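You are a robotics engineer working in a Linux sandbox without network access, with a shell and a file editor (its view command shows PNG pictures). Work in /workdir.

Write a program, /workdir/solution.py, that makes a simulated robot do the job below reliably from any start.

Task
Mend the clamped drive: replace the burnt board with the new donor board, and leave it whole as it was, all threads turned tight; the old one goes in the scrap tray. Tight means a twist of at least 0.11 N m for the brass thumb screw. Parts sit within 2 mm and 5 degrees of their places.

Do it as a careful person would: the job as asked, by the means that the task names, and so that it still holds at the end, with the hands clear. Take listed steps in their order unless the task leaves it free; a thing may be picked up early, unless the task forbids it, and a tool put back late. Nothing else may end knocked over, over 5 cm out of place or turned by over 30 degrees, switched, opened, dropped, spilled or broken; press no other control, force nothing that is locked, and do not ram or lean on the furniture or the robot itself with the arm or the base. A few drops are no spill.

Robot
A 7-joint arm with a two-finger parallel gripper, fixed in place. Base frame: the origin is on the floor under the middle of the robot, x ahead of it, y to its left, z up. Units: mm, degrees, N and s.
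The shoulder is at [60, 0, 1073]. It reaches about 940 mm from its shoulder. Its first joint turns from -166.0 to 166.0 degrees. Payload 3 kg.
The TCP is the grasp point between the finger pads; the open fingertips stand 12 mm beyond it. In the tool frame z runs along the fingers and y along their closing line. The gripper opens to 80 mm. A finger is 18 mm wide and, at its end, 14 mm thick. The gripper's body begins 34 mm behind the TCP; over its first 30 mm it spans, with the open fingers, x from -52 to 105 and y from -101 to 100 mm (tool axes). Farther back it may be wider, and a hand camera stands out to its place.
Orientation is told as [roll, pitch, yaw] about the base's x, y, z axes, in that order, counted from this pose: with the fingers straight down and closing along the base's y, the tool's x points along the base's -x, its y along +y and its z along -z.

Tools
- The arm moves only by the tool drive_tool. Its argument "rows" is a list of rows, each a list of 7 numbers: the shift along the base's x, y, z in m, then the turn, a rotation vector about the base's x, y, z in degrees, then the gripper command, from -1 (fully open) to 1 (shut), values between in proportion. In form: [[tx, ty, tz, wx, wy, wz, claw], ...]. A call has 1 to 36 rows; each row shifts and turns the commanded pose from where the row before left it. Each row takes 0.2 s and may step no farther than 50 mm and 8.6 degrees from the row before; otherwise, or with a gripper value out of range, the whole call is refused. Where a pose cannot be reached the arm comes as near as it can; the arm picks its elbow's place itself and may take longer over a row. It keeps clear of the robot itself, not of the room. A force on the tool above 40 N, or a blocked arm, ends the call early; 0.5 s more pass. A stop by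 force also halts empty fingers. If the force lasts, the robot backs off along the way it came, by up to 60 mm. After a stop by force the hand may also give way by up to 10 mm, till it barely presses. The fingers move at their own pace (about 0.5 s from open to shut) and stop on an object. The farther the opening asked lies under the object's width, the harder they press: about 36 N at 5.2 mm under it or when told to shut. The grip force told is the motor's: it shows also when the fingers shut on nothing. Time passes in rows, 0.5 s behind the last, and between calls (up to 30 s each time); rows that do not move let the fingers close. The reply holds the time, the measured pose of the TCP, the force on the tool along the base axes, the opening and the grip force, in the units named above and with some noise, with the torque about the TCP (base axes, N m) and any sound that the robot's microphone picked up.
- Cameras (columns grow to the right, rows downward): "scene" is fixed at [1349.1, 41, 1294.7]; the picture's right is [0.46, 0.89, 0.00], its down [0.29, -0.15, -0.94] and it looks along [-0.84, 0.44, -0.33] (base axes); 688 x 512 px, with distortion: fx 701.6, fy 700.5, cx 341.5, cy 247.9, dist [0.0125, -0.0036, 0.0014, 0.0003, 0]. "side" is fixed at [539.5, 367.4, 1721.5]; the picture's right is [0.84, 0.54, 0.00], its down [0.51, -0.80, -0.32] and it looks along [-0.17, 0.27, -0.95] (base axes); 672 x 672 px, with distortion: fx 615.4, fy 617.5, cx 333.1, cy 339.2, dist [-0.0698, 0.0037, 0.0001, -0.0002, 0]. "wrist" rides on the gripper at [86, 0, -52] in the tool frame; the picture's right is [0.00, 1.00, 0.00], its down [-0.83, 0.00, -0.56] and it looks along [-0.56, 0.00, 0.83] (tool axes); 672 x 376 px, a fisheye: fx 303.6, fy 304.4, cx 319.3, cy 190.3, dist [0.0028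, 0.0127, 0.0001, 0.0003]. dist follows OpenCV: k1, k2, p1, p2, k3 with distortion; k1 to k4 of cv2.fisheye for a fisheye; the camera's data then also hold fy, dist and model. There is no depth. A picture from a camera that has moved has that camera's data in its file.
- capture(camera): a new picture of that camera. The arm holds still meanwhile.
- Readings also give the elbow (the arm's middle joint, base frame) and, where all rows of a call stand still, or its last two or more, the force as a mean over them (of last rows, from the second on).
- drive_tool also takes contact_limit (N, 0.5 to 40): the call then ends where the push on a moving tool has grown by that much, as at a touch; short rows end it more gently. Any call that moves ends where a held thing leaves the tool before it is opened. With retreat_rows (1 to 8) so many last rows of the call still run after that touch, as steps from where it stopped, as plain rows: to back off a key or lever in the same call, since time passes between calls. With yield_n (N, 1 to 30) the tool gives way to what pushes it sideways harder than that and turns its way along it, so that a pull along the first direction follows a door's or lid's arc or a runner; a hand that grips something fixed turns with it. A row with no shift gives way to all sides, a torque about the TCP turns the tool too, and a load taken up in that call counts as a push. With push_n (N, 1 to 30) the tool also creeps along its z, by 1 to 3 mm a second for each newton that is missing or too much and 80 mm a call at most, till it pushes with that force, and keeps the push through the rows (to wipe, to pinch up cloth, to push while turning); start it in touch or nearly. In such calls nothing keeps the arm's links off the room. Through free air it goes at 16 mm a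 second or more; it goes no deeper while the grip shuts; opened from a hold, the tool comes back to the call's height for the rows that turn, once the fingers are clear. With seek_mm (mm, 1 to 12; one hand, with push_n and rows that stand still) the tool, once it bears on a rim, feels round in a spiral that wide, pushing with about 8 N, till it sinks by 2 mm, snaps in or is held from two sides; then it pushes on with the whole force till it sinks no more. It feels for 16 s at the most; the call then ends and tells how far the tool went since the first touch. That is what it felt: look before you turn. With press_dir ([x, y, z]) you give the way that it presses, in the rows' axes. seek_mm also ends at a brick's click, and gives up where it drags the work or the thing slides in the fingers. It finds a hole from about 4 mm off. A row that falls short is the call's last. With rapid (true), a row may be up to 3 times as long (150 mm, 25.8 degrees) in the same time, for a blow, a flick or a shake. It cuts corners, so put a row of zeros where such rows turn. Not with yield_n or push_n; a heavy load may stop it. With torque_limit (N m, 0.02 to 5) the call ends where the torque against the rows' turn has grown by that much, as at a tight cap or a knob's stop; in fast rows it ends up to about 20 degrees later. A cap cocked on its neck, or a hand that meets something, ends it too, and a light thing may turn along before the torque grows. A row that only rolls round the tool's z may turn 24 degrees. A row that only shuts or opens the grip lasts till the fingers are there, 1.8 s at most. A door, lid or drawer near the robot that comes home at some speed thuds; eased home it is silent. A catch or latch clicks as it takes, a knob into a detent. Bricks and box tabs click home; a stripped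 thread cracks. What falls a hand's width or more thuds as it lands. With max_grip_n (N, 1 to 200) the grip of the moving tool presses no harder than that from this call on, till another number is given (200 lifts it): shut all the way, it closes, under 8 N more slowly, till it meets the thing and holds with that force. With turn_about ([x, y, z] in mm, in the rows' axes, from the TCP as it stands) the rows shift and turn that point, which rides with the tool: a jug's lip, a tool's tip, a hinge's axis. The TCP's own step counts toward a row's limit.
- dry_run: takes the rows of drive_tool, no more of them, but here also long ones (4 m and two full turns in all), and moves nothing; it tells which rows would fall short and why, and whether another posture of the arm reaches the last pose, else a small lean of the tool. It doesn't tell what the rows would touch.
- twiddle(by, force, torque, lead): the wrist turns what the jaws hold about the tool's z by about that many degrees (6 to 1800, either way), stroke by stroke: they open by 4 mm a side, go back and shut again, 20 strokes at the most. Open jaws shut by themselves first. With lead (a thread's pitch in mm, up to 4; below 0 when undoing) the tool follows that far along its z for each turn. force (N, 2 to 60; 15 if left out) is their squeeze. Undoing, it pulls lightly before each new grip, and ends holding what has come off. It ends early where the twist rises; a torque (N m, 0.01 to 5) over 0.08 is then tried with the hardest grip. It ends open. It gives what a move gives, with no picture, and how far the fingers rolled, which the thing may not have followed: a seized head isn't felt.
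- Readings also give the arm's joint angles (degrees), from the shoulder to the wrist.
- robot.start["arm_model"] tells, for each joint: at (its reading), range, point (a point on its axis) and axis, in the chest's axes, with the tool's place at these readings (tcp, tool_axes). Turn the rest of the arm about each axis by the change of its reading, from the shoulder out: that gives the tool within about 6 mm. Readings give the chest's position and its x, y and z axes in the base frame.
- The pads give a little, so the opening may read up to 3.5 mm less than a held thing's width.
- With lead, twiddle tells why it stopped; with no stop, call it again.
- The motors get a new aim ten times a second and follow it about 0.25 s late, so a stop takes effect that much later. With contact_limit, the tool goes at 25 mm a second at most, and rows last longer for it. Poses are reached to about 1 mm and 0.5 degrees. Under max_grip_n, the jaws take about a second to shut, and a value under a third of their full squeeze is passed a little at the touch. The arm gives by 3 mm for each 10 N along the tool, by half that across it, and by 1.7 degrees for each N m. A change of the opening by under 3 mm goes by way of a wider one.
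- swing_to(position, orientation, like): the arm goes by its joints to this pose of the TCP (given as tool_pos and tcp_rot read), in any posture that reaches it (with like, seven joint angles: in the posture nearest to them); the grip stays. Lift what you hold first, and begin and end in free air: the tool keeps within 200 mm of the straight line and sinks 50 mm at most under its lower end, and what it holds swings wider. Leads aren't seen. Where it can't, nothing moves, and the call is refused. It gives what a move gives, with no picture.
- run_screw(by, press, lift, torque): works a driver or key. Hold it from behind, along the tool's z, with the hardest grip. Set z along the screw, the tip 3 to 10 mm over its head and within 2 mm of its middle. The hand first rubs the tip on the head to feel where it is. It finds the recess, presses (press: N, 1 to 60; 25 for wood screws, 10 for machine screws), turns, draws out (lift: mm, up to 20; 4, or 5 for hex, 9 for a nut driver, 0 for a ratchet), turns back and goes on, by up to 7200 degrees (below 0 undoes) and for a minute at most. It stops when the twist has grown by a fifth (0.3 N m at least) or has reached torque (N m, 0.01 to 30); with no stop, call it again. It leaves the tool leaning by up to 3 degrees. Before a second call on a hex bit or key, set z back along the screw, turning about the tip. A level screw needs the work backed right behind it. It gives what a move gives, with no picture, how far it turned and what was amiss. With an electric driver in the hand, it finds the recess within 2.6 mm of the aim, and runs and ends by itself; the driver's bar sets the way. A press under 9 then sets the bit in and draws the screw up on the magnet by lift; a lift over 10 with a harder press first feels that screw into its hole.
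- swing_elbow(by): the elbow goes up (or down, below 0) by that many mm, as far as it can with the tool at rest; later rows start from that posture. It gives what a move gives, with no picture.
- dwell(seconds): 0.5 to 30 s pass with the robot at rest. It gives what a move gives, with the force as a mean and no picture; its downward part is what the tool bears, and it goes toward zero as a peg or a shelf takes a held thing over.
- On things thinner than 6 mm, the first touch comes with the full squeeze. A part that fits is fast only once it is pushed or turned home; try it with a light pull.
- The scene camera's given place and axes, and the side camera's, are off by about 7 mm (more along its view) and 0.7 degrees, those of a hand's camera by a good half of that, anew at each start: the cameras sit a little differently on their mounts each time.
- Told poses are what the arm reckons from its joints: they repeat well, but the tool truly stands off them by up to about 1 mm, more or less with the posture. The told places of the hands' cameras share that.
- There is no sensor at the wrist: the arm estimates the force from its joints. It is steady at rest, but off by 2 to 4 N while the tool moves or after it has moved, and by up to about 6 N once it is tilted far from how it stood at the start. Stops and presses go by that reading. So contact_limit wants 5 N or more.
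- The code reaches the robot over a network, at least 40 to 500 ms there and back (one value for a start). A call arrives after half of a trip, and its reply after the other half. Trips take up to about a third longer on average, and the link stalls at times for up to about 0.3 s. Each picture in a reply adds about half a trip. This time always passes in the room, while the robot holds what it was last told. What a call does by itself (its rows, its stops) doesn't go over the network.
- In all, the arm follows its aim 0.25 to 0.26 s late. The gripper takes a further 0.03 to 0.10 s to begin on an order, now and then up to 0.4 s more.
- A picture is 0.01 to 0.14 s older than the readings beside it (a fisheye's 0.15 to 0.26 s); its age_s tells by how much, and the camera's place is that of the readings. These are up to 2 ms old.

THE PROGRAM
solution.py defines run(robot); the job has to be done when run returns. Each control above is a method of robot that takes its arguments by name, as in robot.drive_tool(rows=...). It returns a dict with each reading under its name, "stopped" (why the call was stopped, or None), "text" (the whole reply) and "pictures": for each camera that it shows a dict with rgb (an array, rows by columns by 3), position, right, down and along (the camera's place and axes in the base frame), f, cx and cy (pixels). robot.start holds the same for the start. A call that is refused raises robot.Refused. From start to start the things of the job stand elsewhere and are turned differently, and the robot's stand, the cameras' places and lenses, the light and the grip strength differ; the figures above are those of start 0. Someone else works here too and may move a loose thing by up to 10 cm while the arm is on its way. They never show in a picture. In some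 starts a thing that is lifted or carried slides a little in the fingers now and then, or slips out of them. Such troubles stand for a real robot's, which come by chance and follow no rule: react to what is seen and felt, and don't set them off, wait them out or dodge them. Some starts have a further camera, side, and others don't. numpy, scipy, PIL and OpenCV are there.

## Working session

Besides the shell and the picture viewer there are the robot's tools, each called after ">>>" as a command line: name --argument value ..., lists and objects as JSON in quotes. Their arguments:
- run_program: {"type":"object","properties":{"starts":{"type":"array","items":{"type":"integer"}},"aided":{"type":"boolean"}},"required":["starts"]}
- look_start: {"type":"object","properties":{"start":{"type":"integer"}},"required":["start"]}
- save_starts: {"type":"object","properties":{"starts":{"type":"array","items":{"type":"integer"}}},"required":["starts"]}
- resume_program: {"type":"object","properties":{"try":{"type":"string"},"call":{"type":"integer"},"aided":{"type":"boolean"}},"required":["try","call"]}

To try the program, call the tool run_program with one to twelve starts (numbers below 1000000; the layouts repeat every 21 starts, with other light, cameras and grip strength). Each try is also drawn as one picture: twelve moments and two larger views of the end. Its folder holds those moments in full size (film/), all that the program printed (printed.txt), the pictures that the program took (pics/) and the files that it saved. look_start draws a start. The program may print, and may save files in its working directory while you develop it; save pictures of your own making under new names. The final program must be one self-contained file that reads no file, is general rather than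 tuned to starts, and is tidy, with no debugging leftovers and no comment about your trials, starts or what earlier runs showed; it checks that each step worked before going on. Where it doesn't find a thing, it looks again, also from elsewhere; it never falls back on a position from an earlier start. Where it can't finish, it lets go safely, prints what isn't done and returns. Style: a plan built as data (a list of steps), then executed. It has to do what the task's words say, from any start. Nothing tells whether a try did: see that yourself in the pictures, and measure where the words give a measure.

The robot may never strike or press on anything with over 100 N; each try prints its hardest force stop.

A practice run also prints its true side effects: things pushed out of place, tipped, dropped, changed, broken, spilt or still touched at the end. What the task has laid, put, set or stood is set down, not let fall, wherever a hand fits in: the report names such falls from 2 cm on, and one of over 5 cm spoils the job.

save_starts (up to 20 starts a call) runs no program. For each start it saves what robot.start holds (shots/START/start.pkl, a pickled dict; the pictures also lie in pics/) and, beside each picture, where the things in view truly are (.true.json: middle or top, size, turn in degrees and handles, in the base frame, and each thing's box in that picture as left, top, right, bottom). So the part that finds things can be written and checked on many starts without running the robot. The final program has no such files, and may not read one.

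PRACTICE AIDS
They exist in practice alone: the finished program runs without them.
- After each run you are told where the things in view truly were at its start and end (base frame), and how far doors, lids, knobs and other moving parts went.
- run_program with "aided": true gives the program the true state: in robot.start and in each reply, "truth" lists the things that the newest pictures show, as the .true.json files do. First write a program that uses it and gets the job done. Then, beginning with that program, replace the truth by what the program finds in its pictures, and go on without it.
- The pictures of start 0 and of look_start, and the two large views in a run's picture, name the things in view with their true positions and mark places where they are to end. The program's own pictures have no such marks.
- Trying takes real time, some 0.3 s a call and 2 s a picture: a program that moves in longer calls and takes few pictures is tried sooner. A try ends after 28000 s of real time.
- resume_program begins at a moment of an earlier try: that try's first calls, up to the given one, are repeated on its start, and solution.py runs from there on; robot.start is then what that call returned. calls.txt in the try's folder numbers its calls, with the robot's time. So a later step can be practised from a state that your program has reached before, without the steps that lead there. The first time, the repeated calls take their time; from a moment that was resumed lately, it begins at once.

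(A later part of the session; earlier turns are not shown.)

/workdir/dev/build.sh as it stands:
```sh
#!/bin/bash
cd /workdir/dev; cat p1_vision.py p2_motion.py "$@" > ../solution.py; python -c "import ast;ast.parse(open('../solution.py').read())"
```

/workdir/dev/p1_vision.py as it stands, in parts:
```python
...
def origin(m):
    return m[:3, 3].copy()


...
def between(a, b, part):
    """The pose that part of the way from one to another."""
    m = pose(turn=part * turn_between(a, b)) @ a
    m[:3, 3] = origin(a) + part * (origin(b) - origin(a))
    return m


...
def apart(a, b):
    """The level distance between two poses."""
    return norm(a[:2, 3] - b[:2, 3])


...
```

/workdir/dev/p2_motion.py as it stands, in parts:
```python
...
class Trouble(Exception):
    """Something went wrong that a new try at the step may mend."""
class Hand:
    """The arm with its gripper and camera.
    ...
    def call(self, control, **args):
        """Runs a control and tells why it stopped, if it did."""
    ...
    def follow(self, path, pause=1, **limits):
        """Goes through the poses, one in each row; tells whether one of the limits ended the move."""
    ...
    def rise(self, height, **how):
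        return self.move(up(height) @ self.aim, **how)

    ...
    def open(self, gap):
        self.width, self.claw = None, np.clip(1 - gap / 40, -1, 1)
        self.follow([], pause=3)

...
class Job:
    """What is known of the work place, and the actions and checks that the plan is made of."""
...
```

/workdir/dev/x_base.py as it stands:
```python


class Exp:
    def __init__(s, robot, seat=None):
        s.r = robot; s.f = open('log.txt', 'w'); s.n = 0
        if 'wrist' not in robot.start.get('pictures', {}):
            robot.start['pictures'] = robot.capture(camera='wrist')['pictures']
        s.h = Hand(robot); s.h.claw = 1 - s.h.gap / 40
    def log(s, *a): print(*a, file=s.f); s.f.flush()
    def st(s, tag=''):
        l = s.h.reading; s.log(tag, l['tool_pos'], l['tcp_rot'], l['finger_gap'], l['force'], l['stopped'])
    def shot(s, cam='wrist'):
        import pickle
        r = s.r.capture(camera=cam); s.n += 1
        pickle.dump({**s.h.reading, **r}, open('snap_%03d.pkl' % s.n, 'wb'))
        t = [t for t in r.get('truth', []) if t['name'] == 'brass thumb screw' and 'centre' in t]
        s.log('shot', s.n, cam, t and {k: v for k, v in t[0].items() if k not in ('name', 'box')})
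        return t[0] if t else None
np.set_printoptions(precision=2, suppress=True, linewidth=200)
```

>>> run_program --starts '[10,14,15,3]' --aided true

```text
start 10: the program ran to its end; ended at 436 s after 123 calls; force stops 0; side effects: none; picture: runs/021_start10/film.png
truly, at the start (base frame, mm): donor board middle [242.0, 519.0, 770.0], turned -9.0 degrees; brass thumb screw middle [447.0, 633.0, 795.0], turned 0.0 degrees; burnt board middle [445.0, 635.0, 790.0], turned 0.0 degrees; scrap tray top [577.0, 540.0, 756.0], turned 0.0 degrees; blue corner bumper middle [-20.0, 506.0, 758.0], turned 4.0 degrees; blue corner bumper middle [-70.0, 500.0, 758.0], turned 95.0 degrees; blue corner bumper middle [-120.0, 506.0, 758.0], turned -84.0 degrees; ribbed case lid middle [55.0, 635.0, 758.0], turned 12.0 degrees; lower case half middle [-95.0, 620.0, 758.0], turned 0.0 degrees; board rest middle [242.0, 519.0, 759.0], turned -9.0 degrees; green bridge board middle [-242.0, 615.0, 770.0], turned 0.0 degrees; parts board middle [-243.0, 635.0, 761.0], turned 0.0 degrees; small bare drive middle [-243.0, 685.0, 770.0], turned 0.0 degrees
truly, at the end (base frame, mm): donor board middle [445.0, 635.0, 790.0], turned 0.0 degrees; brass thumb screw middle [447.0, 633.0, 795.0], turned -36.0 degrees; burnt board middle [570.0, 540.0, 760.0], turned 1.0 degrees; scrap tray top [577.0, 540.0, 756.0], turned 0.0 degrees; screw rest middle [380.0, 490.0, 759.0], turned 0.0 degrees; scrap tray middle [577.0, 540.0, 763.0], turned 0.0 degrees; board rest middle [242.0, 519.0, 759.0], turned -9.0 degrees; yellow cloth middle [733.0, 564.0, 768.0], its own corners [[815.0, 545.0, 757.0], [756.0, 509.0, 751.0], [668.0, 481.0, 757.0], [737.0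, 695.0, 751.0]], 35% lying open; leaflet middle [368.0, 933.0, 883.0], turned 3.0 degrees
The drive is mended.

start 14: the program ran to its end; ended at 407 s after 124 calls; force stops 0; side effects: none; picture: runs/021_start14/film.png
truly, at the start (base frame, mm): donor board middle [146.0, 691.0, 770.0], turned -2.0 degrees; brass thumb screw middle [347.0, 683.0, 795.0], turned 0.0 degrees; burnt board middle [345.0, 685.0, 790.0], turned 0.0 degrees; scrap tray top [477.0, 590.0, 756.0], turned 0.0 degrees; screw rest middle [280.0, 540.0, 759.0], turned 0.0 degrees; scrap tray middle [477.0, 590.0, 763.0], turned 0.0 degrees; board rest middle [146.0, 691.0, 759.0], turned -2.0 degrees
truly, at the end (base frame, mm): donor board middle [345.0, 685.0, 790.0], turned 0.0 degrees; brass thumb screw middle [347.0, 683.0, 795.0], turned -34.0 degrees; burnt board middle [470.0, 591.0, 760.0], turned 0.0 degrees; scrap tray top [477.0, 590.0, 756.0], turned 0.0 degrees; screw rest middle [280.0, 540.0, 759.0], turned 0.0 degrees; scrap tray middle [477.0, 590.0, 763.0], turned 0.0 degrees; board rest middle [146.0, 691.0, 759.0], turned -2.0 degrees; yellow cloth middle [633.0, 614.0, 768.0], its own corners [[715.0, 595.0, 757.0], [656.0, 559.0, 751.0], [568.0, 531.0, 757.0], [637.0, 745.0, 751.0]], 35% lying open; leaflet middle [308.0, 979.0, 883.0], turned 0.0 degrees
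The drive is mended.

start 15: the program ran to its end; ended at 403 s after 124 calls; force stops 0; side effects: none; picture: runs/021_start15/film.png
truly, at the start (base frame, mm): donor board middle [271.0, 442.0, 770.0], turned -9.0 degrees; brass thumb screw middle [447.0, 583.0, 795.0], turned 0.0 degrees; burnt board middle [445.0, 585.0, 790.0], turned 0.0 degrees; scrap tray top [577.0, 490.0, 756.0], turned 0.0 degrees
truly, at the end (base frame, mm): donor board middle [445.0, 585.0, 790.0], turned 0.0 degrees; brass thumb screw middle [447.0, 583.0, 795.0], turned -46.0 degrees; burnt board middle [570.0, 490.0, 760.0], turned 0.0 degrees; scrap tray top [577.0, 490.0, 756.0], turned 0.0 degrees; screw rest middle [380.0, 440.0, 759.0], turned 0.0 degrees; scrap tray middle [577.0, 490.0, 763.0], turned 0.0 degrees; board rest middle [271.0, 442.0, 759.0], turned -9.0 degrees; yellow cloth middle [733.0, 515.0, 768.0], its own corners [[814.0, 495.0, 757.0], [755.0, 460.0, 751.0], [668.0, 431.0, 757.0], [737.0, 645.0, 751.0]], 35% lying open; leaflet middle [393.0, 888.0, 883.0], turned 3.0 degrees
The drive is mended.

start 3: the program ran to its end; ended at 443 s after 126 calls; force stops 0; side effects: none; picture: runs/021_start3/film.png
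truly, at the start (base frame, mm): donor board middle [243.0, 624.0, 770.0], turned -15.0 degrees; brass thumb screw middle [447.0, 683.0, 795.0], turned 0.0 degrees; burnt board middle [445.0, 685.0, 790.0], turned 0.0 degrees; scrap tray top [577.0, 590.0, 756.0], turned 0.0 degrees; blue corner bumper middle [-70.0, 550.0, 758.0], turned 95.0 degrees; blue corner bumper middle [-20.0, 556.0, 758.0], turned 4.0 degrees; blue corner bumper middle [-120.0, 556.0, 758.0], turned -84.0 degrees; lower case half middle [-95.0, 670.0, 758.0], turned 0.0 degrees; ribbed case lid middle [55.0, 685.0, 758.0], turned 12.0 degrees; green bridge board middle [-242.0, 665.0, 770.0], turned 0.0 degrees; parts board middle [-243.0, 685.0, 761.0], turned 0.0 degrees; small bare drive middle [-243.0, 735.0, 770.0], turned 0.0 degrees; board rest middle [243.0, 624.0, 759.0], turned -15.0 degrees
truly, at the end (base frame, mm): donor board middle [445.0, 685.0, 790.0], turned 0.0 degrees; brass thumb screw middle [447.0, 683.0, 795.0], turned -32.0 degrees; burnt board middle [571.0, 590.0, 760.0], turned 0.0 degrees; scrap tray top [577.0, 590.0, 756.0], turned 0.0 degrees; screw rest middle [381.0, 540.0, 759.0], turned 0.0 degrees; scrap tray middle [577.0, 590.0, 763.0], turned 0.0 degrees; board rest middle [243.0, 624.0, 759.0], turned -15.0 degrees; yellow cloth middle [733.0, 614.0, 768.0], its own corners [[815.0, 595.0, 757.0], [756.0, 559.0, 751.0], [668.0, 531.0, 757.0], [737.0, 745.0, 751.0]], 35% lying open
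The drive is mended.
```

```bash
cd /workdir; for s in 10 14 15 3; do echo == $s; grep -E "twidd|SCREW_HEIGHT|BRING|PARKED|PRINT|HOLD" runs/021_start$s/log.txt | sed 's/twiddle<twiddle<//' | cut -c1-200 | grep -v "^ *[0-9]* drive"; done
```

```text
== 10
      SCREW_HEIGHT -0.5309109038020097 true [447.0, 633.0, 795.0] y0 t0
 22 twidd undo_screw<park_screw t87 [445.5, 634.1, 809.6] [-0.3, 0.3, -90.7] g 27.5 F [1.0, 0.2, 1.4] Mz -0.11  -720.0
 24 twidd undo_screw<park_screw t146 [445.5, 633.7, 810.4] [0.0, 0.1, -90.3] g 27.8 F [2.2, -0.3, 2.7] Mz -0.01  -720.0
 26 twidd undo_screw<park_screw t164 [445.4, 633.2, 815.2] [-0.1, 0.2, -90.2] g 16.8 F [2.2, -1.0, 1.0] Mz 0.01 it has come off its thread and is still held -180.0
      HOLD thumb screw True q0.94 [-2.04 -0.43 -2.72] [-0.   -1.14  0.22] at [378.26 488.72 795.58] y90.1 t1.3 true [379.0, 488.0, 797.0] y-3 t2
      HOLD thumb screw True q0.94 [-2.36 -0.46 -2.48] [-0.   -0.96  0.33] at [379.6  489.59 781.96] y89.6 t0.2 true [381.0, 490.0, 783.0] y-3 t0
      BRING -0.24 true [380.0, 491.0, 773.0] y-3 t0
      PARKED_SCREW [379.37 489.91 772.2 ] y89.7 t0.0 true [380.0, 491.0, 773.0] y-3 t0
      HOLD burnt board True q1.00 [  4.96  20.11 -12.86] [-90.4    0.76   0.32] at [568.25 539.67 798.45] y-0.7 t0.9 true [569.0, 539.0, 800.0] y0 t0
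      BRING -0.79 true [571.0, 540.0, 760.0] y0 t0
      HOLD donor board True q0.93 [  5.22  20.11 -12.79] [-90.08   0.85   0.43] at [445.07 635.23 803.31] y-0.5 t1.0 true [446.0, 635.0, 805.0] y0 t0
      HOLD donor board True q0.93 [  5.25  20.11 -12.75] [-90.1    0.9    0.42] at [445.3  634.86 797.48] y0.0 t0.2 true [446.0, 634.0, 798.0] y0 t1
      BRING -0.02 true [445.0, 635.0, 791.0] y0 t0
      SCREW_HEIGHT None true [380.0, 491.0, 773.0] y-3 t0
      PARKED_SCREW [379.2  489.77 772.2 ] y89.7 t0.0 true [380.0, 491.0, 773.0] y-3 t0
      HOLD thumb screw True q0.96 [-0.67 -0.42 -2.29] [-0.07 -0.88  0.27] at [446.26 632.66 807.32] y89.7 t0.7 true [448.0, 632.0, 809.0] y-3 t1
      HOLD thumb screw True q0.89 [-0.62 -0.43 -2.31] [-0.07 -1.08  0.2 ] at [446.43 632.85 802.8 ] y89.7 t0.5 true [448.0, 632.0, 804.0] y-3 t1
      BRING -0.80 true [447.0, 633.0, 797.0] y-3 t0
108 twidd refit_screw t343 [445.8, 633.3, 810.0] [0.1, 0.9, -30.1] g 28.0 F [2.4, 1.0, 1.2] Mz -0.1  720.0
110 twidd refit_screw t407 [445.9, 633.3, 807.8] [0.1, 0.1, 121.3] g 27.8 F [1.6, -0.4, 1.2] Mz 0.11 the twist at the wrist rose to the torque asked for 610.0
      SCREW_HEIGHT -0.5695675715361403 true [447.0, 633.0, 795.0] y-26 t0
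117 twidd tighten_screw t428 [445.8, 633.4, 807.6] [0.0, 0.1, 80.8] g 27.8 F [2.0, 0.2, 1.3] Mz 0.02 the twist at the wrist rose to the torque asked for 1.0
      SCREW_HEIGHT -0.6075596479826118 true [447.0, 633.0, 795.0] y-36 t0
PRINT The drive is mended.
== 14
      SCREW_HEIGHT -0.10958204405631022 true [347.0, 683.0, 795.0] y0 t0
 22 twidd undo_screw<park_screw t83 [347.2, 683.0, 809.9] [0.3, -0.4, -89.7] g 27.7 F [0.1, -1.1, -0.6] Mz 0.02  -720.0
 24 twidd undo_screw<park_screw t143 [347.3, 682.5, 811.3] [0.0, 0.4, -89.9] g 27.7 F [1.9, -0.8, 0.4] Mz 0.0  -720.0
 26 twidd undo_screw<park_screw t161 [347.4, 682.6, 817.7] [-0.6, -0.1, -80.1] g 16.7 F [-0.8, -2.2, -1.1] Mz -0.06 it has come off its thread and is still held -190.0
      HOLD thumb screw True q0.92 [-1.22 -0.13 -2.9 ] [ 0.   -2.15 -0.  ] at [280.83 539.38 796.2 ] y89.9 t2.3 true [280.0, 539.0, 796.0] y-4 t2
      HOLD thumb screw True q0.92 [-1.56 -0.15 -2.72] [ 0.   -1.77  0.02] at [280.56 539.4  782.64] y89.9 t0.2 true [280.0, 540.0, 783.0] y-4 t0
      BRING -0.36 true [280.0, 541.0, 773.0] y-4 t0
      PARKED_SCREW [280.24 540.19 773.4 ] y90.0 t0.0 true [280.0, 541.0, 773.0] y-4 t0
      HOLD burnt board True q0.96 [  4.88  20.4  -13.55] [-90.07   0.94   0.52] at [468.59 589.81 799.39] y-0.2 t1.0 true [468.0, 590.0, 799.0] y0 t0
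      BRING -0.79 true [470.0, 590.0, 760.0] y0 t0
      HOLD donor board True q1.00 [  5.08  20.24 -12.74] [-90.09   1.72   0.64] at [345.74 684.23 804.87] y-0.0 t1.9 true [345.0, 685.0, 804.0] y0 t1
      HOLD donor board True q1.00 [  5.07  20.25 -12.65] [-89.99   1.82   0.67] at [345.97 684.29 798.83] y0.1 t0.1 true [345.0, 685.0, 798.0] y0 t1
      BRING -0.19 true [345.0, 685.0, 790.0] y0 t0
      SCREW_HEIGHT None true [280.0, 541.0, 773.0] y-4 t0
      PARKED_SCREW [280.05 540.25 773.4 ] y90.0 t0.0 true [280.0, 541.0, 773.0] y-4 t0
      HOLD thumb screw True q0.98 [ 1.03 -0.11 -2.91] [ 0.06  0.09 -0.24] at [347.91 683.71 808.89] y90.0 t0.1 true [348.0, 683.0, 810.0] y-4 t0
      HOLD thumb screw True q0.96 [ 1.06 -0.08 -2.94] [ 0.06  0.01 -0.3 ] at [347.3  682.45 803.76] y90.0 t0.1 true [347.0, 682.0, 804.0] y-4 t0
      BRING -0.64 true [347.0, 683.0, 797.0] y-4 t0
108 twidd refit_screw t325 [347.8, 682.8, 812.1] [-0.1, -0.1, -30.5] g 28.1 F [-0.5, 0.6, -0.2] Mz 0.07  720.0
110 twidd refit_screw t379 [347.3, 682.8, 809.7] [0.3, 0.0, 117.1] g 28.0 F [0.7, 1.3, 1.8] Mz 0.06 the twist at the wrist rose to the torque asked for 626.0
      SCREW_HEIGHT -0.21268719132456226 true [347.0, 683.0, 795.0] y-23 t0
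117 twidd tighten_screw t398 [347.5, 683.2, 809.7] [0.0, -0.3, 77.6] g 26.8 F [1.3, 0.1, 2.1] Mz 0.0 the twist at the wrist rose to the torque asked for 1.0
      SCREW_HEIGHT -0.21351459931736372 true [347.0, 683.0, 795.0] y-34 t0
PRINT The drive is mended.
== 15
      SCREW_HEIGHT -0.16427379201365966 true [447.0, 583.0, 795.0] y0 t0
 22 twidd undo_screw<park_screw t82 [446.8, 583.7, 810.6] [0.2, 0.2, -90.6] g 27.7 F [0.1, -0.5, -0.8] Mz 0.11  -720.0
 24 twidd undo_screw<park_screw t140 [446.9, 583.0, 812.3] [0.1, 0.7, -90.7] g 27.7 F [0.0, 0.6, -0.2] Mz -0.07  -720.0
 26 twidd undo_screw<park_screw t157 [446.9, 582.5, 816.5] [0.1, 0.4, -90.7] g 16.7 F [0.8, 0.3, -0.9] Mz -0.04 it has come off its thread and is still held -180.0
      HOLD thumb screw True q0.96 [ 0.48 -0.03 -2.74] [ 0.   -0.45 -0.15] at [379.64 440.27 796.06] y90.3 t0.5 true [380.0, 439.0, 797.0] y-3 t0
      HOLD thumb screw True q0.96 [-0.45 -0.01 -2.07] [ 0.   -0.2   0.07] at [379.92 439.67 783.33] y89.8 t0.5 true [380.0, 439.0, 783.0] y-3 t0
      BRING -0.17 true [380.0, 440.0, 773.0] y-3 t0
      PARKED_SCREW [380.25 440.13 773.3 ] y90.0 t0.0 true [380.0, 440.0, 773.0] y-3 t0
      HOLD burnt board True q0.91 [  5.31  20.4  -14.29] [-90.18  -0.66   0.36] at [568.04 489.66 798.14] y-0.1 t0.7 true [568.0, 489.0, 798.0] y0 t1
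      BRING -1.25 true [570.0, 490.0, 760.0] y0 t0
      HOLD donor board True q0.95 [  4.77  20.1  -15.37] [-90.15  -2.22   0.28] at [445.61 585.02 802.22] y-0.2 t2.4 true [446.0, 585.0, 802.0] y0 t4
      HOLD donor board True q0.97 [  4.76  20.16 -15.28] [-90.09  -2.3    0.32] at [445.18 585.6  798.45] y-0.1 t0.2 true [445.0, 585.0, 798.0] y0 t1
      BRING -0.72 true [445.0, 585.0, 790.0] y0 t0
      SCREW_HEIGHT None true [380.0, 440.0, 773.0] y-3 t0
      PARKED_SCREW [380.26 440.18 773.3 ] y90.0 t0.0 true [380.0, 440.0, 773.0] y-3 t0
      HOLD thumb screw True q0.89 [ 1.15  0.01 -2.87] [-0.03  0.07 -0.08] at [447.31 584.16 808.03] y90.0 t0.1 true [447.0, 583.0, 809.0] y-3 t0
      HOLD thumb screw True q0.89 [ 1.04 -0.   -2.84] [-0.03 -0.11 -0.09] at [447.22 583.19 804.06] y90.0 t0.2 true [447.0, 582.0, 805.0] y-3 t0
      BRING -0.84 true [447.0, 583.0, 798.0] y-2 t2
108 twidd refit_screw t320 [446.8, 583.4, 811.0] [0.2, 0.6, -30.5] g 27.7 F [0.2, 0.4, 0.8] Mz 0.14  720.0
110 twidd refit_screw t376 [447.0, 582.7, 808.0] [0.1, 0.8, 103.3] g 28.1 F [-0.6, 0.1, 0.4] Mz -0.05 the twist at the wrist rose to the torque asked for 624.0
      SCREW_HEIGHT -0.2644842695982561 true [447.0, 583.0, 795.0] y-36 t0
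117 twidd tighten_screw t394 [446.8, 583.9, 808.9] [0.1, 0.1, 79.0] g 27.7 F [0.9, 0.1, -0.6] Mz 0.03 the twist at the wrist rose to the torque asked for 2.0
      SCREW_HEIGHT -0.21176694356609005 true [447.0, 583.0, 795.0] y-46 t0
PRINT The drive is mended.
== 3
      SCREW_HEIGHT -0.3562480179751901 true [447.0, 683.0, 795.0] y0 t0
 22 twidd undo_screw<park_screw t92 [446.8, 682.6, 808.1] [-0.3, 0.1, 89.7] g 27.8 F [-2.3, -1.0, 0.9] Mz -0.03  -720.0
 24 twidd undo_screw<park_screw t155 [446.9, 682.6, 811.2] [-0.2, 0.4, 89.5] g 27.8 F [-1.7, 1.1, 0.7] Mz 0.02  -720.0
 26 twidd undo_screw<park_screw t164 [446.5, 683.2, 816.2] [0.0, -0.2, -100.4] g 16.7 F [-1.0, 1.1, -0.9] Mz 0.05 it has come off its thread and is still held -170.0
      HOLD thumb screw True q0.94 [ 0.04 -0.08 -2.78] [0.   0.15 0.04] at [378.14 539.51 795.22] y89.8 t0.2 true [379.0, 540.0, 797.0] y-2 t0
      HOLD thumb screw True q0.94 [-0.3  -0.04 -2.53] [0.   0.43 0.  ] at [379.39 538.89 781.57] y89.8 t0.2 true [380.0, 539.0, 782.0] y-2 t0
      BRING -0.23 true [381.0, 540.0, 773.0] y-2 t1
      PARKED_SCREW [380.43 539.98 772.2 ] y89.8 t0.0 true [381.0, 541.0, 773.0] y-2 t0
      HOLD burnt board True q1.00 [  5.46  20.47 -12.92] [-90.19   0.04   0.32] at [567.81 589.28 797.85] y-0.3 t0.4 true [568.0, 589.0, 799.0] y0 t0
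      BRING -0.93 true [571.0, 590.0, 760.0] y0 t0
      HOLD donor board True q1.00 [  4.49  20.46 -12.92] [-89.86   0.97   0.32] at [445.47 684.49 803.12] y-0.1 t1.2 true [446.0, 685.0, 805.0] y0 t0
      HOLD donor board True q1.00 [  4.49  20.46 -12.89] [-89.87   1.08   0.38] at [444.81 684.5  797.38] y-0.1 t0.5 true [445.0, 685.0, 798.0] y0 t1
      BRING -0.33 true [445.0, 685.0, 790.0] y0 t0
      SCREW_HEIGHT None true [381.0, 541.0, 773.0] y-2 t0
      PARKED_SCREW [379.92 539.68 772.2 ] y89.8 t0.0 true [381.0, 541.0, 773.0] y-2 t0
      HOLD thumb screw True q0.98 [ 0.25 -0.05 -2.49] [-0.05  0.55  0.02] at [446.67 683.63 808.21] y89.8 t0.6 true [447.0, 684.0, 810.0] y-2 t0
      HOLD thumb screw True q0.93 [ 0.44 -0.06 -2.62] [-0.05  0.4   0.01] at [446.26 682.26 802.29] y89.8 t0.4 true [447.0, 682.0, 804.0] y-2 t1
      BRING -0.62 true [447.0, 683.0, 797.0] y-2 t0
108 twidd refit_screw t322 [446.0, 683.3, 809.8] [0.0, -0.4, -30.8] g 28.0 F [-2.6, 0.9, 1.1] Mz 0.0  720.0
110 twidd refit_screw t382 [446.7, 682.7, 808.0] [0.3, 0.0, 22.2] g 28.2 F [0.1, 0.6, -1.0] Mz 0.05  720.0
112 twidd refit_screw t414 [447.1, 681.6, 807.8] [0.1, 0.0, 117.7] g 28.0 F [-2.5, 0.9, 1.0] Mz -0.06 the twist at the wrist rose to the torque asked for 79.0
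      SCREW_HEIGHT -0.3368180028792267 true [447.0, 683.0, 795.0] y-22 t0
119 twidd tighten_screw t435 [447.4, 681.8, 807.2] [0.1, 0.0, 118.3] g 26.8 F [-2.5, 0.6, 1.0] Mz -0.02 the twist at the wrist rose to the torque asked for 32.0
      SCREW_HEIGHT -0.3575141189905935 true [447.0, 683.0, 795.0] y-32 t0
PRINT The drive is mended.
```

```bash
cd /workdir/dev; cat > x2.py <<'E'
def run(robot):
    e = Exp(robot); h = e.h
    for k in range(3):
        h.call('twiddle', by=500, force=60, torque=1.0, lead=0.7); e.log(h.reading['text'][:700]); e.shot()
    h.claw = 1; h.follow([], pause=7, max_grip_n=200); e.log(h.reading['grasp_force'])
    h.open(30); h.rise(40); e.shot()
E
./build.sh x_base.py x2.py; sed -n 115,119p ../runs/021_start15/calls.txt; grep -h GRIPF ../runs/015_*/log.txt | sort | uniq | tr '\n' ' '
```

```text
115 380.5 s capture
116 382.5 s drive_tool
117 394.4 s twiddle
118 395.5 s drive_tool
119 396.8 s drive_tool
GRIPF 35.9 GRIPF 36.0 GRIPF 36.4 GRIPF 36.8 GRIPF 37.1 GRIPF 37.3 GRIPF 38.8 GRIPF 39.0 GRIPF 39.9 GRIPF 40.0 GRIPF 40.8 GRIPF 41.1 GRIPF 41.3 GRIPF 41.4 GRIPF 41.6 GRIPF 43.6 GRIPF 44.0 GRIPF 46.1 GRIPF 46.7 GRIPF 50.0 GRIPF 50.1 
```

>>> resume_program --try "021_start15" --call 117 --aided true

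```text
start 15: the program ran to its end; ended at 507 s after 11 calls; force stops 0; side effects: none; picture: runs/022_start15/film.png
truly, at the start (base frame, mm): donor board middle [271.0, 442.0, 770.0], turned -9.0 degrees; brass thumb screw middle [447.0, 583.0, 795.0], turned 0.0 degrees; burnt board middle [445.0, 585.0, 790.0], turned 0.0 degrees; scrap tray top [577.0, 490.0, 756.0], turned 0.0 degrees
truly, at the end (base frame, mm): donor board middle [445.0, 585.0, 790.0], turned 0.0 degrees; brass thumb screw middle [447.0, 583.0, 795.0], turned -71.0 degrees; burnt board middle [570.0, 490.0, 760.0], turned 0.0 degrees; scrap tray top [577.0, 490.0, 756.0], turned 0.0 degrees; screw rest middle [380.0, 440.0, 759.0], turned 0.0 degrees; scrap tray middle [577.0, 490.0, 763.0], turned 0.0 degrees; board rest middle [271.0, 442.0, 759.0], turned -9.0 degrees; leaflet middle [393.0, 888.0, 883.0], turned 3.0 degrees; yellow cloth middle [733.0, 515.0, 768.0], its own corners [[814.0, 495.0, 757.0], [755.0, 460.0, 751.0], [668.0, 431.0, 757.0], [737.0, 645.0, 751.0]], 35% lying open; ribbed case lid middle [55.0, 585.0, 758.0], turned 12.0 degrees
```

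```bash
cd /workdir; cat runs/022_start15/log.txt
```

```text
clock: 424.3
tool_pos: [447.3, 582.8, 808.4]
tcp_rot: [-0.3, 0.2, -60.7]
force: [0.5, -1.1, 0.8]
mean force: [1.59, -1.04, 0.62]
moment: [-0.03, 0.08, 0.0]
finger_gap: 27.7
grasp_force: 0.0
joint angles: [62.5, 46.4, -7.4, 89.5, 8.0, 44.8, 112.4]
elbow: [201.0, 248.1, 1232.1]
chest position: [0.1, -0.1, 1073.1]
chest axes: [[1.0, 0.0, 0.0], [0.0, 1.0, 0.0], [0.0, 0.0, 1.0]]
fingers rolled: 500.0
strokes: 4
shot 1 wrist {'centre': [447.0, 583.0, 795.0], 'size': [18.0, 18.0, 24.0], 'yaw': -62.0, 'tilt': 0, 'foot_top_z': [783.0, 807.0]}
clock: 462.9
tool_pos: [448.1, 582.7, 808.7]
tcp_rot: [0.0, 1.1, -20.7]
force: [0.0, -0.1, 1.1]
mean force: [-0.11, -0.02, 1.08]
moment: [-0.05, 0.0, 0.06]
finger_gap: 27.7
grasp_force: 0.1
joint angles: [55.6, 46.2, 0.7, 89.4, 0.8, 44.7, 76.2]
elbow: [220.0, 236.0, 1232.1]
chest position: [0.1, -0.1, 1073.1]
chest axes: [[1.0, 0.0, 0.0], [0.0, 1.0, 0.0], [0.0, 0.0, 1.0]]
fingers rolled: 500.0
strokes: 4
shot 2 wrist {'centre': [447.0, 583.0, 795.0], 'size': [18.0, 18.0, 24.0], 'yaw': -67.0, 'tilt': 0, 'foot_top_z': [783.0, 807.0]}
clock: 501.1
tool_pos: [446.9, 583.8, 808.5]
tcp_rot: [0.5, 0.8, 19.8]
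force: [-0.6, -0.8, 0.9]
mean force: [0.01, -0.23, 0.55]
moment: [0.01, 0.05, -0.02]
finger_gap: 27.7
grasp_force: 0.0
joint angles: [49.6, 46.6, 8.0, 89.1, -7.1, 45.2, 40.4]
elbow: [237.2, 225.2, 1230.9]
chest position: [0.1, -0.1, 1073.1]
chest axes: [[1.0, 0.0, 0.0], [0.0, 1.0, 0.0], [0.0, 0.0, 1.0]]
fingers rolled: 500.0
strokes: 4
shot 3 wrist {'centre': [447.0, 583.0, 795.0], 'size': [18.0, 18.0, 24.0], 'yaw': -71.0, 'tilt': 0, 'foot_top_z': [783.0, 807.0]}
35.9
shot 4 wrist {'centre': [447.0, 583.0, 795.0], 'size': [18.0, 18.0, 24.0], 'yaw': -71.0, 'tilt': 0, 'foot_top_z': [783.0, 807.0]}
```

```bash
cd /workdir/dev; cat > inject.py <<'E'


# practice only: lets go part of the way through a carry
import zlib
_mv = Hand.move; _done = {}; _rng = [None]; _job = [None]
DROPS = {'thumb screw': 2, 'burnt board': 1, 'donor board': 1}
_init = Job.__init__
def _i(self, robot):
    _init(self, robot); _job[0] = self
    _rng[0] = np.random.default_rng(zlib.crc32(robot.start['pictures']['wrist']['rgb'].tobytes()))
Job.__init__ = _i
def _m(self, goal, pace=35.0, **limits):
    job = _job[0]
    names = [f.name for f in traceback.extract_stack()]
    step = 'refit' if 'refit_screw' in names else 'other'
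    if job.holding and 'bring' in names and apart(goal, self.aim) > 120 and job.held.name in DROPS and (job.held.name, step) not in _done:
        _done[job.held.name, step] = 1
        part = _rng[0].uniform(0.05, 0.95); n = int(apart(goal, self.aim) / 25) + 1
        a = self.aim; mid = between(a, goal, 1.0)
        mid[:3, :3] = a[:3, :3]
        k = max(1, int(round(part * n)))
        d = (origin(mid) - origin(a)) / n / 1000
        wide = float(1 - (self.width + 12) / 40)
        rows = [[*map(float, d), 0.0, 0.0, 0.0, 1.0 if i < k - 1 else wide] for i in range(min(n, k + 1))] + [[0.0] * 6 + [wide]] * 2
        self.width = None; self.claw = wide
        log('      INJECT', job.held.name, '%.2f' % part)
        self.call('drive_tool', rows=rows)
        raise Trouble('injected slip')
    return _mv(self, goal, pace, **limits)
Hand.move = _m
E
./build.sh dbg.py inject.py
```

```text
(no output)
```

>>> run_program --starts '[21,22,23,24,25,26]' --aided true

```text
start 21: the program ran to its end; ended at 624 s after 346 calls; force stops 0; side effects: none; picture: runs/023_start21/film.png
truly, at the start (base frame, mm): donor board middle [203.0, 577.0, 770.0], turned -8.0 degrees; brass thumb screw middle [397.0, 633.0, 795.0], turned 0.0 degrees; burnt board middle [395.0, 635.0, 790.0], turned 0.0 degrees; scrap tray top [527.0, 540.0, 756.0], turned 0.0 degrees; screw rest middle [330.0, 490.0, 759.0], turned 0.0 degrees; scrap tray middle [527.0, 540.0, 763.0], turned 0.0 degrees; board rest middle [203.0, 577.0, 759.0], turned -8.0 degrees
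truly, at the end (base frame, mm): donor board middle [203.0, 577.0, 770.0], turned -8.0 degrees; brass thumb screw middle [330.0, 490.0, 773.0], turned -107.0 degrees; burnt board middle [440.0, 619.0, 772.0], turned -2.0 degrees; scrap tray top [531.0, 539.0, 756.0], turned -2.0 degrees; screw rest middle [330.0, 490.0, 759.0], turned 0.0 degrees; scrap tray middle [531.0, 539.0, 763.0], turned -2.0 degrees; board rest middle [203.0, 577.0, 759.0], turned -8.0 degrees; yellow cloth middle [683.0, 565.0, 768.0], its own corners [[764.0, 545.0, 757.0], [705.0, 510.0, 751.0], [618.0, 481.0, 757.0], [687.0, 695.0, 751.0]], 35% lying open
Trying to undo the thumb screw and stand it in its rest: injected slip.
Trying to undo the thumb screw and stand it in its rest: the fingers can't get down at the thumb screw.
Trying to undo the thumb screw and stand it in its rest: the check fails.
Trying to undo the thumb screw and stand it in its rest: the check fails.
Trying to undo the thumb screw and stand it in its rest: the check fails.
Trying to lay the burnt board in the scrap tray: injected slip.
Trying to lay the burnt board in the scrap tray: the fingers can't get down at the burnt board.
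Trying to lay the burnt board in the scrap tray: the fingers can't get down at the burnt board.
Trying to lay the burnt board in the scrap tray: the fingers can't get down at the burnt board.
Trying to lay the burnt board in the scrap tray: the fingers can't get down at the burnt board.
Trying to lay the burnt board in the scrap tray: the fingers can't get down at the burnt board.
Not done: lay the burnt board in the scrap tray; seat the donor board on the drive; turn the thumb screw in; tighten the thumb screw.

start 22: the program ran to its end; ended at 671 s after 331 calls; force stops 1, the hardest at 54 N; side effects: none; picture: runs/023_start22/film.png
truly, at the start (base frame, mm): donor board middle [258.0, 595.0, 770.0], turned -10.0 degrees; brass thumb screw middle [447.0, 633.0, 795.0], turned 0.0 degrees; burnt board middle [445.0, 635.0, 790.0], turned 0.0 degrees; scrap tray top [577.0, 540.0, 756.0], turned 0.0 degrees; screw rest middle [380.0, 490.0, 759.0], turned 0.0 degrees; board rest middle [258.0, 595.0, 759.0], turned -10.0 degrees; scrap tray middle [577.0, 540.0, 763.0], turned 0.0 degrees
truly, at the end (base frame, mm): donor board middle [283.0, 597.0, 768.0], turned 0.0 degrees; brass thumb screw middle [380.0, 490.0, 773.0], turned 37.0 degrees; burnt board middle [570.0, 540.0, 760.0], turned 0.0 degrees; scrap tray top [577.0, 540.0, 756.0], turned 0.0 degrees; screw rest middle [380.0, 490.0, 759.0], turned 0.0 degrees; scrap tray middle [577.0, 540.0, 763.0], turned 0.0 degrees; board rest middle [258.0, 595.0, 759.0], turned -10.0 degrees; yellow cloth middle [733.0, 565.0, 768.0], its own corners [[814.0, 545.0, 757.0], [755.0, 510.0, 751.0], [668.0, 481.0, 757.0], [737.0, 695.0, 751.0]], 35% lying open
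Trying to undo the thumb screw and stand it in its rest: injected slip.
Trying to undo the thumb screw and stand it in its rest: the arm stopped in row 3: the force on the tool passed its limit at 54 N (the readings are from after the stop); the commanded pose is now the measured one.
Trying to undo the thumb screw and stand it in its rest: it slipped out of the fingers.
Trying to undo the thumb screw and stand it in its rest: it slipped out of the fingers.
Trying to undo the thumb screw and stand it in its rest: the fingers can't get down at the thumb screw.
Trying to lay the burnt board in the scrap tray: injected slip.
Trying to seat the donor board on the drive: injected slip.
Trying to seat the donor board on the drive: the fingers can't get down at the donor board.
Trying to seat the donor board on the drive: the fingers can't get down at the donor board.
Trying to seat the donor board on the drive: the fingers can't get down at the donor board.
Trying to seat the donor board on the drive: the fingers can't get down at the donor board.
Trying to seat the donor board on the drive: the fingers can't get down at the donor board.
Trying to seat the donor board on the drive: the fingers can't get down at the donor board.
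Not done: seat the donor board on the drive; turn the thumb screw in; tighten the thumb screw.

start 23: the program ran to its end; ended at 874 s after 384 calls; force stops 1, the hardest at 40 N; side effects: none; picture: runs/023_start23/film.png
truly, at the start (base frame, mm): donor board middle [286.0, 472.0, 770.0], turned 20.0 degrees; brass thumb screw middle [497.0, 583.0, 795.0], turned 0.0 degrees; burnt board middle [495.0, 585.0, 790.0], turned 0.0 degrees; scrap tray top [627.0, 490.0, 756.0], turned 0.0 degrees; screw rest middle [430.0, 440.0, 759.0], turned 0.0 degrees; board rest middle [286.0, 472.0, 759.0], turned 20.0 degrees
truly, at the end (base frame, mm): donor board middle [495.0, 585.0, 790.0], turned 0.0 degrees; brass thumb screw middle [497.0, 583.0, 795.0], turned -147.0 degrees; burnt board middle [619.0, 490.0, 760.0], turned 0.0 degrees; scrap tray top [627.0, 490.0, 756.0], turned 0.0 degrees; screw rest middle [430.0, 440.0, 759.0], turned 1.0 degrees; scrap tray middle [627.0, 490.0, 763.0], turned 0.0 degrees; board rest middle [286.0, 472.0, 759.0], turned 20.0 degrees; yellow cloth middle [783.0, 515.0, 768.0], its own corners [[864.0, 495.0, 757.0], [805.0, 460.0, 751.0], [718.0, 431.0, 757.0], [787.0, 645.0, 751.0]], 35% lying open; leaflet middle [397.0, 892.0, 883.0], turned -3.0 degrees
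Trying to undo the thumb screw and stand it in its rest: injected slip.
Trying to undo the thumb screw and stand it in its rest: the fingers can't get down at the thumb screw.
Trying to undo the thumb screw and stand it in its rest: the fingers can't get down at the thumb screw.
Trying to undo the thumb screw and stand it in its rest: the arm stopped in row 3: the force on the tool passed its limit at 40 N (the readings are from after the stop); the commanded pose is now the measured one.
Trying to undo the thumb screw and stand it in its rest: the thumb screw can't be lined up with the screw rest.
Trying to lay the burnt board in the scrap tray: injected slip.
Trying to seat the donor board on the drive: injected slip.
Trying to turn the thumb screw in: injected slip.
The drive is mended.

start 24: the program ran to its end; ended at 492 s after 256 calls; force stops 0; side effects: none; picture: runs/023_start24/film.png
truly, at the start (base frame, mm): donor board middle [243.0, 624.0, 770.0], turned -15.0 degrees; brass thumb screw middle [447.0, 683.0, 795.0], turned 0.0 degrees; burnt board middle [445.0, 685.0, 790.0], turned 0.0 degrees; scrap tray top [577.0, 590.0, 756.0], turned 0.0 degrees; screw rest middle [380.0, 540.0, 759.0], turned 0.0 degrees; scrap tray middle [577.0, 590.0, 763.0], turned 0.0 degrees
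truly, at the end (base frame, mm): donor board middle [243.0, 624.0, 770.0], turned -15.0 degrees; brass thumb screw middle [380.0, 542.0, 773.0], turned -166.0 degrees; burnt board middle [494.0, 675.0, 771.0], turned -1.0 degrees; scrap tray top [577.0, 590.0, 756.0], turned 0.0 degrees; screw rest middle [380.0, 541.0, 759.0], turned 0.0 degrees; scrap tray middle [577.0, 590.0, 763.0], turned 0.0 degrees; board rest middle [243.0, 624.0, 759.0], turned -15.0 degrees; yellow cloth middle [733.0, 614.0, 768.0], its own corners [[815.0, 595.0, 757.0], [756.0, 559.0, 751.0], [668.0, 531.0, 757.0], [737.0, 745.0, 751.0]], 35% lying open
Trying to undo the thumb screw and stand it in its rest: injected slip.
Trying to undo the thumb screw and stand it in its rest: it slipped out of the fingers.
Trying to undo the thumb screw and stand it in its rest: the thumb screw can't be lined up with the screw rest.
Trying to undo the thumb screw and stand it in its rest: the screw's tip misses the hole of its rest.
Trying to lay the burnt board in the scrap tray: injected slip.
Trying to lay the burnt board in the scrap tray: the fingers shut to 0 mm on a thing of 8 mm.
Trying to lay the burnt board in the scrap tray: the fingers shut to 0 mm on a thing of 8 mm.
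Trying to lay the burnt board in the scrap tray: the fingers shut to 0 mm on a thing of 8 mm.
Trying to lay the burnt board in the scrap tray: the fingers shut to 0 mm on a thing of 8 mm.
Trying to lay the burnt board in the scrap tray: the fingers shut to 0 mm on a thing of 8 mm.
Not done: lay the burnt board in the scrap tray; seat the donor board on the drive; turn the thumb screw in; tighten the thumb screw.

start 25: the program ran to its end; ended at 972 s after 134 calls; force stops 4, the hardest at 40 N; side effects: none; picture: runs/023_start25/film.png
truly, at the start (base frame, mm): donor board middle [198.0, 559.0, 770.0], turned 1.0 degrees; brass thumb screw middle [397.0, 583.0, 795.0], turned 0.0 degrees; burnt board middle [395.0, 585.0, 790.0], turned 0.0 degrees; scrap tray top [527.0, 490.0, 756.0], turned 0.0 degrees; board rest middle [198.0, 559.0, 759.0], turned 1.0 degrees; screw rest middle [330.0, 440.0, 759.0], turned 0.0 degrees; blue corner bumper middle [-70.0, 456.0, 758.0], turned 4.0 degrees; ribbed case lid middle [5.0, 585.0, 758.0], turned 12.0 degrees; blue corner bumper middle [-120.0, 450.0, 758.0], turned 95.0 degrees; blue corner bumper middle [-170.0, 456.0, 758.0], turned -84.0 degrees; lower case half middle [-145.0, 570.0, 758.0], turned 0.0 degrees
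truly, at the end (base frame, mm): donor board middle [198.0, 559.0, 770.0], turned 1.0 degrees; brass thumb screw middle [331.0, 440.0, 773.0], turned -178.0 degrees; burnt board middle [463.0, 530.0, 769.0], turned 0.0 degrees; scrap tray top [527.0, 490.0, 756.0], turned 0.0 degrees; screw rest middle [330.0, 440.0, 759.0], turned 0.0 degrees; scrap tray middle [527.0, 490.0, 763.0], turned 0.0 degrees; board rest middle [198.0, 559.0, 759.0], turned 1.0 degrees; yellow cloth middle [683.0, 514.0, 768.0], its own corners [[765.0, 495.0, 757.0], [706.0, 459.0, 751.0], [618.0, 431.0, 757.0], [687.0, 645.0, 751.0]], 35% lying open
Trying to undo the thumb screw and stand it in its rest: injected slip.
Trying to undo the thumb screw and stand it in its rest: the screw doesn't come off.
Trying to undo the thumb screw and stand it in its rest: the screw doesn't come off.
Trying to lay the burnt board in the scrap tray: injected slip.
Trying to lay the burnt board in the scrap tray: the arm stopped in row 6: the force on the tool passed its limit at 40 N (the readings are from after the stop); the commanded pose is now the measured one.
Trying to lay the burnt board in the scrap tray: the fingers can't get down at the burnt board.
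Trying to lay the burnt board in the scrap tray: the arm stopped in row 6: the force on the tool passed its limit at 40 N (the readings are from after the stop); the commanded pose is now the measured one.
Trying to lay the burnt board in the scrap tray: the arm stopped in row 6: the force on the tool passed its limit at 40 N (the readings are from after the stop); the commanded pose is now the measured one.
Trying to lay the burnt board in the scrap tray: the arm stopped in row 6: the force on the tool passed its limit at 40 N (the readings are from after the stop); the commanded pose is now the measured one.
Not done: lay the burnt board in the scrap tray; seat the donor board on the drive; turn the thumb screw in; tighten the thumb screw.

start 26: the program ran to its end; ended at 807 s after 190 calls; force stops 0; side effects: none; picture: runs/023_start26/film.png
truly, at the start (base frame, mm): donor board middle [248.0, 642.0, 770.0], turned 14.0 degrees; brass thumb screw middle [447.0, 683.0, 795.0], turned 0.0 degrees; burnt board middle [445.0, 685.0, 790.0], turned 0.0 degrees; scrap tray top [577.0, 590.0, 756.0], turned 0.0 degrees; screw rest middle [380.0, 540.0, 759.0], turned 0.0 degrees; scrap tray middle [577.0, 590.0, 763.0], turned 0.0 degrees
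truly, at the end (base frame, mm): donor board middle [445.0, 685.0, 790.0], turned 0.0 degrees; brass thumb screw middle [447.0, 683.0, 795.0], turned 78.0 degrees; burnt board middle [570.0, 590.0, 760.0], turned 0.0 degrees; scrap tray top [577.0, 590.0, 756.0], turned 0.0 degrees; screw rest middle [380.0, 540.0, 759.0], turned 0.0 degrees; scrap tray middle [577.0, 590.0, 763.0], turned 0.0 degrees; board rest middle [248.0, 642.0, 759.0], turned 14.0 degrees; yellow cloth middle [733.0, 615.0, 768.0], its own corners [[814.0, 595.0, 757.0], [755.0, 560.0, 751.0], [668.0, 531.0, 757.0], [737.0, 745.0, 751.0]], 35% lying open
Trying to undo the thumb screw and stand it in its rest: injected slip.
Trying to lay the burnt board in the scrap tray: injected slip.
Trying to seat the donor board on the drive: injected slip.
Trying to turn the thumb screw in: injected slip.
Trying to turn the thumb screw in: the screw doesn't come up tight.
The drive is mended.
```

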